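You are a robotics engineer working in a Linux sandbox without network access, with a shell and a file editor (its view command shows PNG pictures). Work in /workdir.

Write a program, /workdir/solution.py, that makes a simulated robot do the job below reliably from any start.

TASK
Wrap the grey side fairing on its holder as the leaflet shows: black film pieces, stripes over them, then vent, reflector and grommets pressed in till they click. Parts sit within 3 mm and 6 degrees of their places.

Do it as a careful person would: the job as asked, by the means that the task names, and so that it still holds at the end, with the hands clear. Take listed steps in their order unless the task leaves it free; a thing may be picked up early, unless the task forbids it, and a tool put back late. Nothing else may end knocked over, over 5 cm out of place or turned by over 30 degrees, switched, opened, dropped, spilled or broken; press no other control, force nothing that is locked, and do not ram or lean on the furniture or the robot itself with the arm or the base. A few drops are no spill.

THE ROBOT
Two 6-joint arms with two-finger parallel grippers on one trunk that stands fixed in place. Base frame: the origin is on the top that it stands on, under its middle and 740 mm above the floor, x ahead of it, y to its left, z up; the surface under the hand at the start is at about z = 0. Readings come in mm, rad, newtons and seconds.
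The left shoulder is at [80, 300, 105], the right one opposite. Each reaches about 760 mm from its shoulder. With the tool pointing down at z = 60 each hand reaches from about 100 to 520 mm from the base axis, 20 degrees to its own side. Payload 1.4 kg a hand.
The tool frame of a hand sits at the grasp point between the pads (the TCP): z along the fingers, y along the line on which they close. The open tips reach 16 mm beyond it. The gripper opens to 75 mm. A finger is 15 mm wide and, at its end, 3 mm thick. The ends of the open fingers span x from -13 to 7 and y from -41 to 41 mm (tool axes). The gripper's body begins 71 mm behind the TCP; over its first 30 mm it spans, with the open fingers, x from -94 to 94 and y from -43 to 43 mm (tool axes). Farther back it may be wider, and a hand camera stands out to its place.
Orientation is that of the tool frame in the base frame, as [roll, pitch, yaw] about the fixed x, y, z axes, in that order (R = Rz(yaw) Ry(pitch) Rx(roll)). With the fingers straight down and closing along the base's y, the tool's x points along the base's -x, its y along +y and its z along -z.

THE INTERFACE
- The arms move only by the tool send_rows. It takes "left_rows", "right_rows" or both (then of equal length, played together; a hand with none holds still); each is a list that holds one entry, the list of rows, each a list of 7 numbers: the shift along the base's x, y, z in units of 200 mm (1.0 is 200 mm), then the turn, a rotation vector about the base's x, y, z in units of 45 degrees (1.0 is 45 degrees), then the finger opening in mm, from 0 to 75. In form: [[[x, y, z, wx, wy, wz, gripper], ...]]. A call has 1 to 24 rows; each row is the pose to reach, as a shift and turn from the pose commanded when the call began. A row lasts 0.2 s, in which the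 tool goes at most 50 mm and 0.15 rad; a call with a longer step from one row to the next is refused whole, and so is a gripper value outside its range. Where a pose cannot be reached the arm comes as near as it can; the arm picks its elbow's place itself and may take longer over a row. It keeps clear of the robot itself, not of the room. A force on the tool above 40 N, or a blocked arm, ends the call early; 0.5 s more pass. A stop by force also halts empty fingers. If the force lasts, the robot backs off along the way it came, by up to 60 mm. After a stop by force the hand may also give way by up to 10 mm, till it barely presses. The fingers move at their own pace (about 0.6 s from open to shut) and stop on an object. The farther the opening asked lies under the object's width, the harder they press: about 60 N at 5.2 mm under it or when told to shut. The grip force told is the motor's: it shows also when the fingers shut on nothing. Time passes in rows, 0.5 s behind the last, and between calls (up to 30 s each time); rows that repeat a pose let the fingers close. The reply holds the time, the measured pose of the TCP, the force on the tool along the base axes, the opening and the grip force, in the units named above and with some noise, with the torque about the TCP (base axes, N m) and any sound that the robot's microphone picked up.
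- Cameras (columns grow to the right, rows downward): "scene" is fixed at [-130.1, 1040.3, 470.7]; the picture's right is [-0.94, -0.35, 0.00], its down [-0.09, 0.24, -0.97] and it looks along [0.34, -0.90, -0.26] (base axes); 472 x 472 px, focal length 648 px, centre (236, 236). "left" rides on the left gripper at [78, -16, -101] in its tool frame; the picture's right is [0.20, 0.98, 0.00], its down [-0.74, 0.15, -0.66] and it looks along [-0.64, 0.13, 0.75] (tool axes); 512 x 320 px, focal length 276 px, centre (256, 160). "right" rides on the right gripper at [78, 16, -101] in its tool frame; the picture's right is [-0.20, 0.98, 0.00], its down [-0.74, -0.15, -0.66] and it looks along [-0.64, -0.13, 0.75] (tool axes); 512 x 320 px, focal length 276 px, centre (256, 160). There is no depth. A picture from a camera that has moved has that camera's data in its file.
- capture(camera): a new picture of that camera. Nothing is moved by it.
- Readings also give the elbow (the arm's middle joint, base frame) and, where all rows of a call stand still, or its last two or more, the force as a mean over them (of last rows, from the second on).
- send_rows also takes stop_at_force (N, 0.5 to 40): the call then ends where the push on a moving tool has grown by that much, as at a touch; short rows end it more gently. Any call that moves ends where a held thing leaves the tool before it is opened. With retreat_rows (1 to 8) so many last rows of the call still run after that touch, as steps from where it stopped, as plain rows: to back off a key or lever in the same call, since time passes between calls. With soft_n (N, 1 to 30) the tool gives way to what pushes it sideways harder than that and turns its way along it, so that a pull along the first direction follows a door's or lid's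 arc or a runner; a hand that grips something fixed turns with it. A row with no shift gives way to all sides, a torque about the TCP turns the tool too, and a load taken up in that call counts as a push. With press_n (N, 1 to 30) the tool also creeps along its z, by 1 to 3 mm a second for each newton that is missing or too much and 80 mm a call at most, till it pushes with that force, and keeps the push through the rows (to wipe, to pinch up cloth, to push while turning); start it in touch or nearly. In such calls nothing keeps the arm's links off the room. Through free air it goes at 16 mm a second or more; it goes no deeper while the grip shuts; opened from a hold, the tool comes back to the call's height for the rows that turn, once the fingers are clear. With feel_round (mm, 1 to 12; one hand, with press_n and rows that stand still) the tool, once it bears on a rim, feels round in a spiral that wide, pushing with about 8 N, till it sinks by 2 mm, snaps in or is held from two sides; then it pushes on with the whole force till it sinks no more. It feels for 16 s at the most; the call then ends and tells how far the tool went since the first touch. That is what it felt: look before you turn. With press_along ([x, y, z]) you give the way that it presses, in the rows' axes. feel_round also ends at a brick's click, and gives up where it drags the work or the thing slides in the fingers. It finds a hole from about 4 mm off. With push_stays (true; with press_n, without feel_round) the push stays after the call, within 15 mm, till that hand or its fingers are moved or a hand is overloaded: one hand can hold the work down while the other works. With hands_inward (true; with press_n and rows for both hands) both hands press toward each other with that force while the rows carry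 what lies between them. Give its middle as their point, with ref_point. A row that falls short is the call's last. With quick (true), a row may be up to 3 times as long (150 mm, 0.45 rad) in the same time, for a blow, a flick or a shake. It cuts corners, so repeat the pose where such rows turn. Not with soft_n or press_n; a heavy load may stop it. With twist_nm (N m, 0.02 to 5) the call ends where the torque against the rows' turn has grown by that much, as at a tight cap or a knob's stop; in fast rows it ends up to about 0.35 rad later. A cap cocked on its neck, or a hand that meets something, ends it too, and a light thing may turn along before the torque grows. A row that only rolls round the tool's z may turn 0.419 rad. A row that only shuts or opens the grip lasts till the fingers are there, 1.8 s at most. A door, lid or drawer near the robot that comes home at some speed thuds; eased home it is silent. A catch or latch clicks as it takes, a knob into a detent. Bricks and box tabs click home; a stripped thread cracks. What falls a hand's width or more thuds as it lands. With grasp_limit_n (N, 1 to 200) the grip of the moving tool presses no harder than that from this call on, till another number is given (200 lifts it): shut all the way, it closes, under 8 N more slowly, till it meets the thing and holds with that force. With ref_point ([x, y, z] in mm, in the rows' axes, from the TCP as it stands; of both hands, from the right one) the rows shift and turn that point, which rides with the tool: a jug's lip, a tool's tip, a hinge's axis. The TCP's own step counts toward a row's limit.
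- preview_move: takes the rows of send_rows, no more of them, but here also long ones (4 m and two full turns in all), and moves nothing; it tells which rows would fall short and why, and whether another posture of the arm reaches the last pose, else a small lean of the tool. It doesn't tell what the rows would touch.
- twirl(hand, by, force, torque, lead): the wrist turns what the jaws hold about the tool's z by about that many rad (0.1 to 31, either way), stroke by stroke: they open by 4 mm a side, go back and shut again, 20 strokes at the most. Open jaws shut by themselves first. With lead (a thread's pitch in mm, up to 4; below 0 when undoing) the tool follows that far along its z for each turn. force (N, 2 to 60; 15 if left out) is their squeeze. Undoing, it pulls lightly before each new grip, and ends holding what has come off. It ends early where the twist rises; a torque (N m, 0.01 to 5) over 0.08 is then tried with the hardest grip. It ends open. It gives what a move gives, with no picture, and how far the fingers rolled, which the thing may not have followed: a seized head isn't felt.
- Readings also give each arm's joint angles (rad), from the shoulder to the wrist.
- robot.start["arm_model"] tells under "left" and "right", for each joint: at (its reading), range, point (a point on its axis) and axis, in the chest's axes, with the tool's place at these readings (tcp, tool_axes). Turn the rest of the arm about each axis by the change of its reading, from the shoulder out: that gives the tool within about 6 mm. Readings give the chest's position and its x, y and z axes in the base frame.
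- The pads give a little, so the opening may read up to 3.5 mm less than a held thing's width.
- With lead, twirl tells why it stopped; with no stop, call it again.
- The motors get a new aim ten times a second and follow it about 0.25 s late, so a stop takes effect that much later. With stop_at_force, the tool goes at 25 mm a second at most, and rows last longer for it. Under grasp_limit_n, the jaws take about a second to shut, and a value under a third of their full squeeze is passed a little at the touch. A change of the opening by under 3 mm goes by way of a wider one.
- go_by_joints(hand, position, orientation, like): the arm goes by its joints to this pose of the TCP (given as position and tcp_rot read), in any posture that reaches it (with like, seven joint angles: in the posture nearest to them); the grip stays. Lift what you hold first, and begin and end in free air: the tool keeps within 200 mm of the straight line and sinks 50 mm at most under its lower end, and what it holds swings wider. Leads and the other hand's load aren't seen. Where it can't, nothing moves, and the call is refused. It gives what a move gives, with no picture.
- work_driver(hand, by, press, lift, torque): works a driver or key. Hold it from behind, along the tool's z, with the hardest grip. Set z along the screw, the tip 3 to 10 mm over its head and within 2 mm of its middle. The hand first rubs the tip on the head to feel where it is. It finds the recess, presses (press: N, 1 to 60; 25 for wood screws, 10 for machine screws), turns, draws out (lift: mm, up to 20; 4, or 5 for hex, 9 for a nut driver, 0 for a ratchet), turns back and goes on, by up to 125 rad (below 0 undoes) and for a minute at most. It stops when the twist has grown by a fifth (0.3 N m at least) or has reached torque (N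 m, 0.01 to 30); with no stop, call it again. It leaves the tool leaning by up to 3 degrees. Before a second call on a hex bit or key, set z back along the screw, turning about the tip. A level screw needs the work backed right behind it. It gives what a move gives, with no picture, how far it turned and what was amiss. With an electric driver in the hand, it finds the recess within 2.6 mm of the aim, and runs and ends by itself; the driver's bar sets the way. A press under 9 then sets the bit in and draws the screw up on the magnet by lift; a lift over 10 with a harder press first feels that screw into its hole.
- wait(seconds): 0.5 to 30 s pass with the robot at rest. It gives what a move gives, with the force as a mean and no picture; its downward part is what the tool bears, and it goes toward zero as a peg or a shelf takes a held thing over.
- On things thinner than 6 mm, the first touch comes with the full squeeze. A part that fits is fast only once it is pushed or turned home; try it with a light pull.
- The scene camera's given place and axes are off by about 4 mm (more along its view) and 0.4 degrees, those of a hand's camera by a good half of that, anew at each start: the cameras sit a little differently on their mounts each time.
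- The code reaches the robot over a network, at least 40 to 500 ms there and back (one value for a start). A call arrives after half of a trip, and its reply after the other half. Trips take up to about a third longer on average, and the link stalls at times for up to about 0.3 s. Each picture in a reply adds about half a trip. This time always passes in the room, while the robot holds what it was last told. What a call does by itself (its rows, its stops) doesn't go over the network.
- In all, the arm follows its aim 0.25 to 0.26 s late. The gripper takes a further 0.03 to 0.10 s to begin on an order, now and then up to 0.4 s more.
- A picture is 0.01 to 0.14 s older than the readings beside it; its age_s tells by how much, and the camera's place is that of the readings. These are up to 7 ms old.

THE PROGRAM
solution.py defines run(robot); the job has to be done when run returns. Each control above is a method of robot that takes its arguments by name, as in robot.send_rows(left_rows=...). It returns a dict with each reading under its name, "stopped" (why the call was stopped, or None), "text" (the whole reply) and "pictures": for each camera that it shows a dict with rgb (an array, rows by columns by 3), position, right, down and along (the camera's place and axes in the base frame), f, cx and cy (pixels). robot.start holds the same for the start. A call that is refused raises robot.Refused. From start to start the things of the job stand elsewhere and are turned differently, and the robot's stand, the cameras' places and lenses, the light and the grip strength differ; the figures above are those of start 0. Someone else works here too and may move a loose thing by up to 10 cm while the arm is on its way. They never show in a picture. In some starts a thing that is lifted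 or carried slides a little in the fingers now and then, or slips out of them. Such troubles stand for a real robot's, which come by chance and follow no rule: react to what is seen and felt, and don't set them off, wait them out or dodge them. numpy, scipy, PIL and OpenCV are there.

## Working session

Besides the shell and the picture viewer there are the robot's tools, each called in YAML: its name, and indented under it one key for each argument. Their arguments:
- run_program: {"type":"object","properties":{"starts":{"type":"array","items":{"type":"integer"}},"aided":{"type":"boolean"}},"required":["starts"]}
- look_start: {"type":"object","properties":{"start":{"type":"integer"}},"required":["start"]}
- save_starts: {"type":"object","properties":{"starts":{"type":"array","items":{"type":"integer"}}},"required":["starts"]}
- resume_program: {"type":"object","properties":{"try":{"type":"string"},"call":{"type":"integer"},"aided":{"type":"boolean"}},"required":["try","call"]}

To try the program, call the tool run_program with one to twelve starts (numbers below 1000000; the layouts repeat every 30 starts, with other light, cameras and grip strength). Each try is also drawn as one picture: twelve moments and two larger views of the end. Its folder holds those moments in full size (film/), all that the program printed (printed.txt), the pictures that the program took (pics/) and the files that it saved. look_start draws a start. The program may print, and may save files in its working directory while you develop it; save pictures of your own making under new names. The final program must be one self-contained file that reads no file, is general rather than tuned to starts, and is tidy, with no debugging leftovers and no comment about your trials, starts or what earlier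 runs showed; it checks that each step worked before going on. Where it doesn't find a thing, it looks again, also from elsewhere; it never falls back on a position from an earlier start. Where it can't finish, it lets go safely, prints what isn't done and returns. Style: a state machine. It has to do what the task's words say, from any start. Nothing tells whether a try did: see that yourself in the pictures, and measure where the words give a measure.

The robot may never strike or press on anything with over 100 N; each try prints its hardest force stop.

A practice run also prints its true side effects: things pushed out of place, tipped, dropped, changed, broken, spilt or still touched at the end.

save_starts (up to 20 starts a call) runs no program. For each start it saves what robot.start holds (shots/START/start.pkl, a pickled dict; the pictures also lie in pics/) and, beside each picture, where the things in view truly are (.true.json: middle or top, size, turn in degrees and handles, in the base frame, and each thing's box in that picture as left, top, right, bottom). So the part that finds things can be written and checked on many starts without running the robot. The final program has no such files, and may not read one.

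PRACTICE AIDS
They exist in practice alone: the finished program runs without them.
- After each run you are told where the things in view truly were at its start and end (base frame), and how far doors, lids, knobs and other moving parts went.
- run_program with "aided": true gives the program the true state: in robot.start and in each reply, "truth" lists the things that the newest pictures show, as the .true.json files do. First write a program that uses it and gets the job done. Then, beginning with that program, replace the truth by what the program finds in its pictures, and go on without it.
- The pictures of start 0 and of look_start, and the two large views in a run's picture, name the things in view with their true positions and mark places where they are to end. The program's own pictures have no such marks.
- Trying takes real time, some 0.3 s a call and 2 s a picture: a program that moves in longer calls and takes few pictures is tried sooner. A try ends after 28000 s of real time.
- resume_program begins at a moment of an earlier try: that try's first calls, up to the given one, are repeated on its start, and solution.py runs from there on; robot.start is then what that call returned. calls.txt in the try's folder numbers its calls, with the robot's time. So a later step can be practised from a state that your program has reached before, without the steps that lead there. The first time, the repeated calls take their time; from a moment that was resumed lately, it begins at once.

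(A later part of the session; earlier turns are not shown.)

```bash
cd /workdir; ls; wc -l src/*.py
```

```text
__pycache__
ba0.py
ba1.pkl
ba1.py
blk.py
build.py
cal3.py
ck.py
cnt
core.py
ed.py
fake.py
fg.py
fing.py
fing2.py
gm.py
hook.py
k0.py
kin1.py
lg.sh
lib.py
mont.py
mx.py
pics
plan.npy
plan.py
pm.py
prevql.pkl
pv.py
rd.py
replay.py
runs
scene.py
sh.py
shots
shots.py
solution.py
src
src_032
src_033
src_034
start0
t1.py
t_chain.py
t_chain2.py
t_droop.py
t_lv.py
t_ov.py
t_parts.py
t_path.py
t_plan.py
t_prev.py
t_prev2.py
t_prev3.py
t_prev4.py
t_probe.py
t_rec.py
t_why.py
t_why2.py
tl.py
v
vis.py
x_all.py
x_film.py
x_land.py
x_look.py
x_mix.py
x_peel.py
x_prev.py
x_stick.py
x_survey.py
zs.py
   146 src/a_head.py
    94 src/b_arm.py
   244 src/c_see.py
   192 src/d_things.py
   438 src/e_robot.py
   199 src/f_find.py
   108 src/g_cell.py
   343 src/h_film.py
   340 src/i_part.py
    34 src/j_job.py
  2138 total
```

```bash
cd /workdir; cat src/h_film.py
```

```text
# ------------------------------------------------------------------------------ sticking films

PITCHES, ROLLS = grid(deg(np.arange(15, 71, 5)), deg([0, -14, 14]))
PINCH_OPENING = 44
# The open fingers reach this far beyond the pinch, and lift the tab as they draw back and shut.
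SCOOP = 12
# A film is peeled along this slope (ahead and up, for each mm of its length).
PEEL = vec(0.66, 0, 0.94)
# The stations of the holding hand.
PINCHING, STARTED, PEELED, RAISED, HANGING, SINKING, LANDED, LOW = range(8)
# Heights of the tab as shares of the way from lowest to hanging free: at the last four stations,
# and where the film is measured on its way down.
SHARES = (1, 0.6, 0.25, 0)
LEVELS = (0.7, 0.6, 0.5, 0.42, 0.34, 0.26, 0.18, 0.1, 0)
PRESS = 6


def pinch_poses(side, skew, pitches, rolls):
    """The tool on a tab, in the film's axes: its pads slope down toward the film by the pitch."""
    return turn(X, rolls) @ turn(Y, pitches) @ turn(Z, skew) @ frame(np.zeros(3), side * Y, X)


def scooping(side, skew):
    """From the pinch to where the open fingers begin to shut, in the tool's frame."""
    return shift(SCOOP * vec(-side * np.sin(skew), 0, np.cos(skew)))


def cheapest_chain(costs, change):
    """Picks a column in each row of costs; change[i, j] is the price of going from column i to j."""
    total, choices = costs[0], []
    for row in costs[1:]:
        options = total[:, None] + change
        choices.append(options.argmin(0))
        total = options.min(0) + row
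    chain = [total.argmin()]
    for choice in reversed(choices):
        chain.append(choice[chain[-1]])
    return total.min(), chain[::-1]


class FilmWork:
    """The states that take one film from its liner to the fairing. Each returns the next state.

    One arm holds the film's tab. The other, the helper, watches it land and pins it down.
    """

    def __init__(self, cell, film):
        self.cell, self.film, self.name = cell, film, film.name
        self.holder = cell.arms[film.hand]
        self.helper = self.holder.other
        self.edge = self.side = self.skew = self.pitches = self.rolls = self.failed_edge = None
        self.offset, self.level, self.repeats, self.landings = np.zeros(3), 0, 0, 0
        self.fairing = self.shape = self.waiting = None

    def begin(self):
        return self.approach

    @property
    def target(self):
        return self.cell.fairing @ self.film.target

    @property
    def lying(self):
        """The film's pose on the fairing, as last seen."""
        x, y, heading = self.shape[:3]
        return self.film.target @ shift([x, y, 0]) @ turn(Z, heading)

    # Planning.

    def natural(self, pitch, share):
        """The shape that the film should have at that height. Its far end trails in from beyond its place."""
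        film, lowest = self.film, 4 + 10 * np.sin(pitch)
        height = lowest + share * (film.line(film.droop(pitch))[-1, 1] - lowest)
        return np.r_[(4 + 0.08 * film.free) * max(2 * share - 1, 0), 0, 0, 0, film.droop(pitch, height)]

    def stations(self, edge, pitches):
        """The hold on the film at each station, for each pitch.

        A broad film is peeled aslant, beginning at one edge, or it would lift its block.
        """
        film, hold = self.film, self.film.hold(edge)
        tab = self.cell.blocks[film.hand] @ film.on_liner @ shift(hold)
        slant = edge * deg(20 * film.broad + 10 * film.wide * (self.failed_edge is not None))
        roll = slant * (0.68 if np.allclose(film.hold(1), film.hold(-1), atol=8) else 1.25)
        slope = apply(turn(Z, -slant), PEEL)
        pinch = tab @ shift(film.hinge * ((1 - np.cos(pitches))[..., None] * X + np.sin(pitches)[..., None] * Z))
        peel = [tab @ shift(way * slope) @ turn(X, roll) for way in (34, film.free + 12)]
        peel.append(tab @ shift((film.free + 12) * slope + 16 * Z))
        lay = [self.target @ shift([film.bent(self.natural(pitch, share), hold) + 16 * Z * (share == 1)
                                    for pitch in pitches]) for share in SHARES]
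        return np.array(np.broadcast_arrays(pinch, *peel, *lay))

    def plan(self):
        """Chooses how the tab is pinched, and how the fingers lean at each station."""
        arm = self.holder
        liking = abs(PITCHES - deg(37)) / deg([10, 100, 100, 100, 60, 40, 20, 20])[:, None]
        liking[PINCHING] += np.where(PITCHES < deg(24), np.inf, np.maximum(PITCHES - deg(45), 0) / deg(2))
        liking += vec(2.5, 2, 0.7, 0.2, 0.7, 1.5, 2.5, 1)[:, None] * (ROLLS != 0)
        change = 2 * (PITCHES[:, None] - PITCHES) ** 2 + 2 * (ROLLS[:, None] - ROLLS) ** 2
        stations = {edge: self.stations(edge, PITCHES) for edge in (1, -1)[:1 + self.film.wide]}
        best = (np.inf, None)
        for skew, edge, side in itertools.product(deg(sorted(range(-60, 61, 10), key=abs)), stations, (1, -1)):
            price = (skew / deg(25)) ** 2 + 0.5 * (edge < 0) + 3 * (edge == self.failed_edge)
            if price > best[0]:
                continue
            tools = stations[edge] @ pinch_poses(side, skew, PITCHES, ROLLS)
            costs = liking + arm.strain(tools.reshape(-1, 4, 4), SHUT).reshape(liking.shape)
            for away in (scooping(side, skew), shift(-30 * Z)):
                costs[PINCHING] += arm.strain(tools[PINCHING] @ away, PINCH_OPENING)
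            cost, chain = cheapest_chain(costs, change)
            if cost + price < best[0]:
                best = cost + price, (edge, side, skew, PITCHES[chain], ROLLS[chain])
        if best[1] is None:
            raise Trouble(f'the {arm.hand} arm cannot bring the {self.name} to its place')
        self.edge, self.side, self.skew, self.pitches, self.rolls = best[1]

    def tools(self):
        holds = self.stations(self.edge, self.pitches).diagonal().transpose(2, 0, 1)
        return holds @ pinch_poses(self.side, self.skew, self.pitches, self.rolls)

    def attitude(self, share):
        return [np.interp(share, SHARES[::-1], angles[:RAISED:-1]) for angles in (self.pitches, self.rolls)]

    def expected(self, share):
        return self.natural(self.attitude(share)[0], share)

    def over_facet(self, share, up=0):
        """The holder's tool pose at that height over the facet, with all that has been corrected."""
        hold = self.film.bent(self.expected(share), self.film.hold(self.edge))
        return self.target @ shift(hold + self.offset + up * Z) @ pinch_poses(self.side, self.skew, *self.attitude(share))

    # Taking the film.

    def see_block(self, spread):
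        """Brings the block's pose up to date with the holder's camera; tells whether it was found."""
        arm, cell = self.holder, self.cell
        fit = fit_block(arm.snap(), cell.blocks[arm.hand], cell.films_on(arm.hand), spread)
        if fit is not None:
            cell.set_block(arm.hand, fit.pose)
        return fit is not None

    def approach(self):
        """Brings the open fingers before the tab, and makes sure where it is."""
        self.cell.park(self.helper)
        for _ in range(3):
            self.plan()
            self.holder.travel(self.tools()[PINCHING] @ shift(-30 * Z), PINCH_OPENING, rest=2)
            if self.see_block(2 * NEARLY_KNOWN):
                return self.pinch
            self.cell.find_block(self.holder)
        raise Trouble(f'the {self.name} is not to be seen on its liner')

    def pinch(self):
        arm = self.holder
        arm.glide(self.tools()[PINCHING] @ shift(-22 * Z), self.tools()[PINCHING], pace=8, rest=2)
        self.see_block(NEARLY_KNOWN)
        pinch = self.tools()[PINCHING]
        deep = pinch @ scooping(self.side, self.skew)
        arm.glide(deep, pace=5, rest=2)
        arm.play(arm.solve(between(deep, pinch, np.arange(1, 11) / 10)), 4, gradually=True)
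        arm.settle(pinch, 1.2, 2)
        arm.set_grip(SHUT)
        return self.peel

    def peel(self):
        """Lifts the plate behind the tab straight up first, for pushed along itself it would jam."""
        arm, tools = self.holder, self.tools()
        upward = shift(apply(self.cell.blocks[arm.hand], vec(5, 0, 14)) - place(self.cell.blocks[arm.hand]))
        way = line_through([tools[PINCHING], upward @ tools[PINCHING], *tools[STARTED:RAISED + 1]])
        for part in np.split(way, [3, 6, 9, 12]):
            arm.follow(arm.solve(part), pace=6 if len(part) <= 3 else 10, in_air=False)
            if norm(arm.lag()) > 40:
                self.failed_edge = self.edge
                arm.glide(tools[PINCHING], pace=4, in_air=False)
                arm.set_grip(PINCH_OPENING)
                arm.glide(tools[PINCHING] @ shift(-30 * Z), pace=8)
                raise Trouble(f'the {self.name} does not come off its liner')
        view = arm.snap()
        points = apply(self.cell.blocks[arm.hand] @ self.film.on_liner, self.film.spots(5, 4))
        points = points[view.shows(points)]
        if len(points) > 5 and (whiteness(*view.colours(view.project(points))) > 0).mean() < 0.15:
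            raise Trouble(f'the {self.name} is still on its liner')
        return self.carry

    def carry(self):
        arm, (pitch, roll) = self.holder, (self.pitches[RAISED], self.rolls[RAISED])
        ahead, down = self.film.line(self.film.droop(pitch)).T
        hanging = apply(inv(pinch_poses(self.side, self.skew, pitch, roll)), np.c_[ahead, 0 * ahead, -down])
        with arm.carrying(hanging, 8):
            arm.travel(self.over_facet(1, 16), pace=25, rest=4)
        return self.land

    # Putting it in its place.

    def measure(self, view, expected):
        """Sees which shape the film has on the fairing; tells whether it was found."""
        film, cell = self.film, self.cell
        bare = view.without(apply(self.target, film.bent(expected, film.plates())), 6)
        fit = fit_fairing(bare, self.fairing, cell.done, 2 * NEARLY_KNOWN, (7, 5, 3, 2, 2))
        if fit is not None:
            self.fairing = fit.pose
        elif self.fairing is cell.fairing:
            return False
        shape = fit_film(view, film, self.fairing @ film.target, expected)
        if shape is not None:
            self.shape = shape
        return shape is not None

    def watch(self, arm, *shapes):
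        """Finds a place from where an arm's camera sees the film in these shapes, and measures the first."""
        film, target = self.film, self.target
        outline = Edges.polygon(film.outline, film.kind, 10).points
        points = np.vstack([apply(target, film.bent(shape, outline[outline[:, 0] > film.held + 6]) + 2 * Z)
                            for shape in shapes])
        for aside in (0.15 * X, 0.6 * X, -0.3 * X, 0.15 * X - 0.5 * target[:3, 0]):
            view = arm.look_at(points, 200, aside - 0.45 * target[:3, 0] - target[:3, 2])
            self.fairing = self.cell.fairing
            if view is not None and self.measure(view, shapes[0]):
                return
        raise Trouble(f'the {self.name} is not to be seen on the fairing')

    def land(self):
        """Trails the film's far end onto the fairing."""
        way = [self.over_facet(1, 16), *map(self.over_facet, (1, 0.96, 0.88, 0.78, LEVELS[0]))]
        self.holder.claim = list(self.holder.solve(np.array([way[0], self.over_facet(0.5), self.over_facet(0)])))
        self.holder.glide(*way, pace=8, rest=2, in_air=False)
        self.level, self.landings = 0, self.landings + 1
        return self.steer

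    def steer(self):
        """One step down, with the hold corrected by what the helper sees. The far end slides
        along while it slopes; once it lies flat its glue clings."""
        film, arm, share = self.film, self.holder, LEVELS[self.level]
        expected, hold = self.expected(share), film.hold(self.edge)
        if self.shape is None or not self.measure(self.helper.snap(), expected):
            self.watch(self.helper, expected, self.expected(0))
        astray = (film.bent(self.shape, film.tip) - film.bent(expected, film.tip))[:2]
        held_at, wanted = film.bent(self.shape, hold), film.bent(expected, hold)
        fingers = apply(inv(self.target), place(arm.tool))
        slope = self.shape[-1]
        if slope < deg(3) and share < 0.55:
            if norm(astray * (1, 0.75)) > 1.4 + 0.4 * self.landings:
                return self.lift
            self.offset[1] = fingers[1] - held_at[1]
            miss = abs(held_at[1] - wanted[1]) / 1.2 if share == 0 else 0
        else:
            error = shift(np.r_[self.shape[:2] - expected[:2], 0]) @ turn(Z, self.shape[2])
            self.offset[:2] = (apply(inv(error), fingers) - wanted)[:2]
            self.correct_skew(-self.shape[2] / np.cos(self.attitude(share)[0]))
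            miss = max(norm(astray), abs(held_at[1] - wanted[1]) / 1.5) / (1 + 20 * max(slope - deg(12), 0))
        self.offset[2] = np.clip((self.offset[2] + fingers[2] - held_at[2]) / 2, -4, 4)
        if miss > 1 + 0.12 * self.repeats:
            self.repeats += 1
        elif share == 0:
            return self.pin
        else:
            self.level, self.repeats = self.level + 1, 0
        arm.glide(self.over_facet(LEVELS[self.level]), pace=5, rest=2, in_air=False)
        return self.steer

    def correct_skew(self, angle):
        """Turns the hand about its pads, as far as its joints let it."""
        skew = self.skew
        for part in (0.8, 0.4, 0):
            self.skew = skew + part * angle
            if joint_room(self.holder.solve(np.array([self.over_facet(share) for share in SHARES[1:]]))).min() > 0.01:
                break

    def lift(self):
        """The film clings in a wrong place, so it is lifted off for a better landing."""
        shares = [share for share in LEVELS[:self.level][::-1]] + [0.85, 1]
        self.holder.glide(*map(self.over_facet, shares), self.over_facet(1, 16), pace=10, rest=3)
        return self.land

    # Sticking it down.

    def fingertips_on(self, arm, spots):
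        """Free tool poses that set the shut fingertips on these spots of the film, or None."""
        lying = self.cell.fairing @ self.lying
        return arm.fingertips_on(apply(lying, spots), lying[:3, 2])

    def dab(self, arm, tools):
        """Presses the film down at each of the tool poses, and stays pressing at the last."""
        normal = self.target[:3, 2]
        arm.travel(shift(20 * normal) @ tools[0], SHUT)
        arm.glide(shift(9 * normal) @ tools[0], pace=8, rest=1)
        pecks = arm.pecks(tools, normal, PRESS)
        for _ in range(len(pecks) + 2):
            some, last = pecks[:3], len(pecks) <= 3
            if arm.play(some.reshape(-1, 6)[:-2 if last else None], in_air=False):
                if last and -arm.lag() @ normal > 3:
                    return
                pecks = pecks[-1:] if last else pecks[3:]
        raise Trouble(f'the {self.name} was not pressed down')

    def lift_off(self, arm, tool):
        arm.glide(tool, shift(22 * self.target[:3, 2]) @ tool, pace=10, rest=1)

    def pin(self):
        """The helper pins the film's far end down while the holder lets go, or it would go with the finger."""
        film, holder, normal = self.film, self.holder, self.target[:3, 2]
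        away = shift(5 * normal) @ holder.tool @ shift(-30 * Z)
        holder.claim = [holder.solve(away)]
        xs = film.length / 2 - np.arange(8, max(0.3 * film.free, 18), 9)
        spots = np.c_[xs, [np.mean(film.span(x)) for x in xs], 0 * xs]
        tools = next((t for n in range(len(xs), 0, -1)
                      if (t := self.fingertips_on(self.helper, spots[:n])) is not None), None)
        if tools is None:
            raise Trouble(f'the {self.helper.hand} arm cannot reach the {self.name}')
        self.dab(self.helper, tools)
        holder.set_grip(AJAR)
        holder.glide(away, pace=8)
        holder.claim = []
        self.lift_off(self.helper, tools[-1])
        self.waiting = [film.spots(SPACING, 4.5)[::-1]]
        return self.smooth

    def smooth(self):
        """Presses the film down, from its far end to its tab, as much of it as one arm reaches."""
        spots = self.waiting[0]
        for arm in (self.helper, self.holder):
            self.cell.park(arm.other)
            tools = self.fingertips_on(arm, spots)
            if tools is not None:
                self.dab(arm, tools)
                self.lift_off(arm, tools[-1])
                del self.waiting[0]
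                return self.smooth if self.waiting else self.check
        if len(spots) < 2:
            raise Trouble(f'neither arm can press the {self.name} down')
        self.waiting[:1] = np.array_split(spots, 2)
        return self.smooth

    def check(self):
        self.cell.park(self.holder)
        self.watch(self.helper, 0 * self.shape)
        self.cell.done[self.name] = self.lying
        return None


SPACING = 12
```

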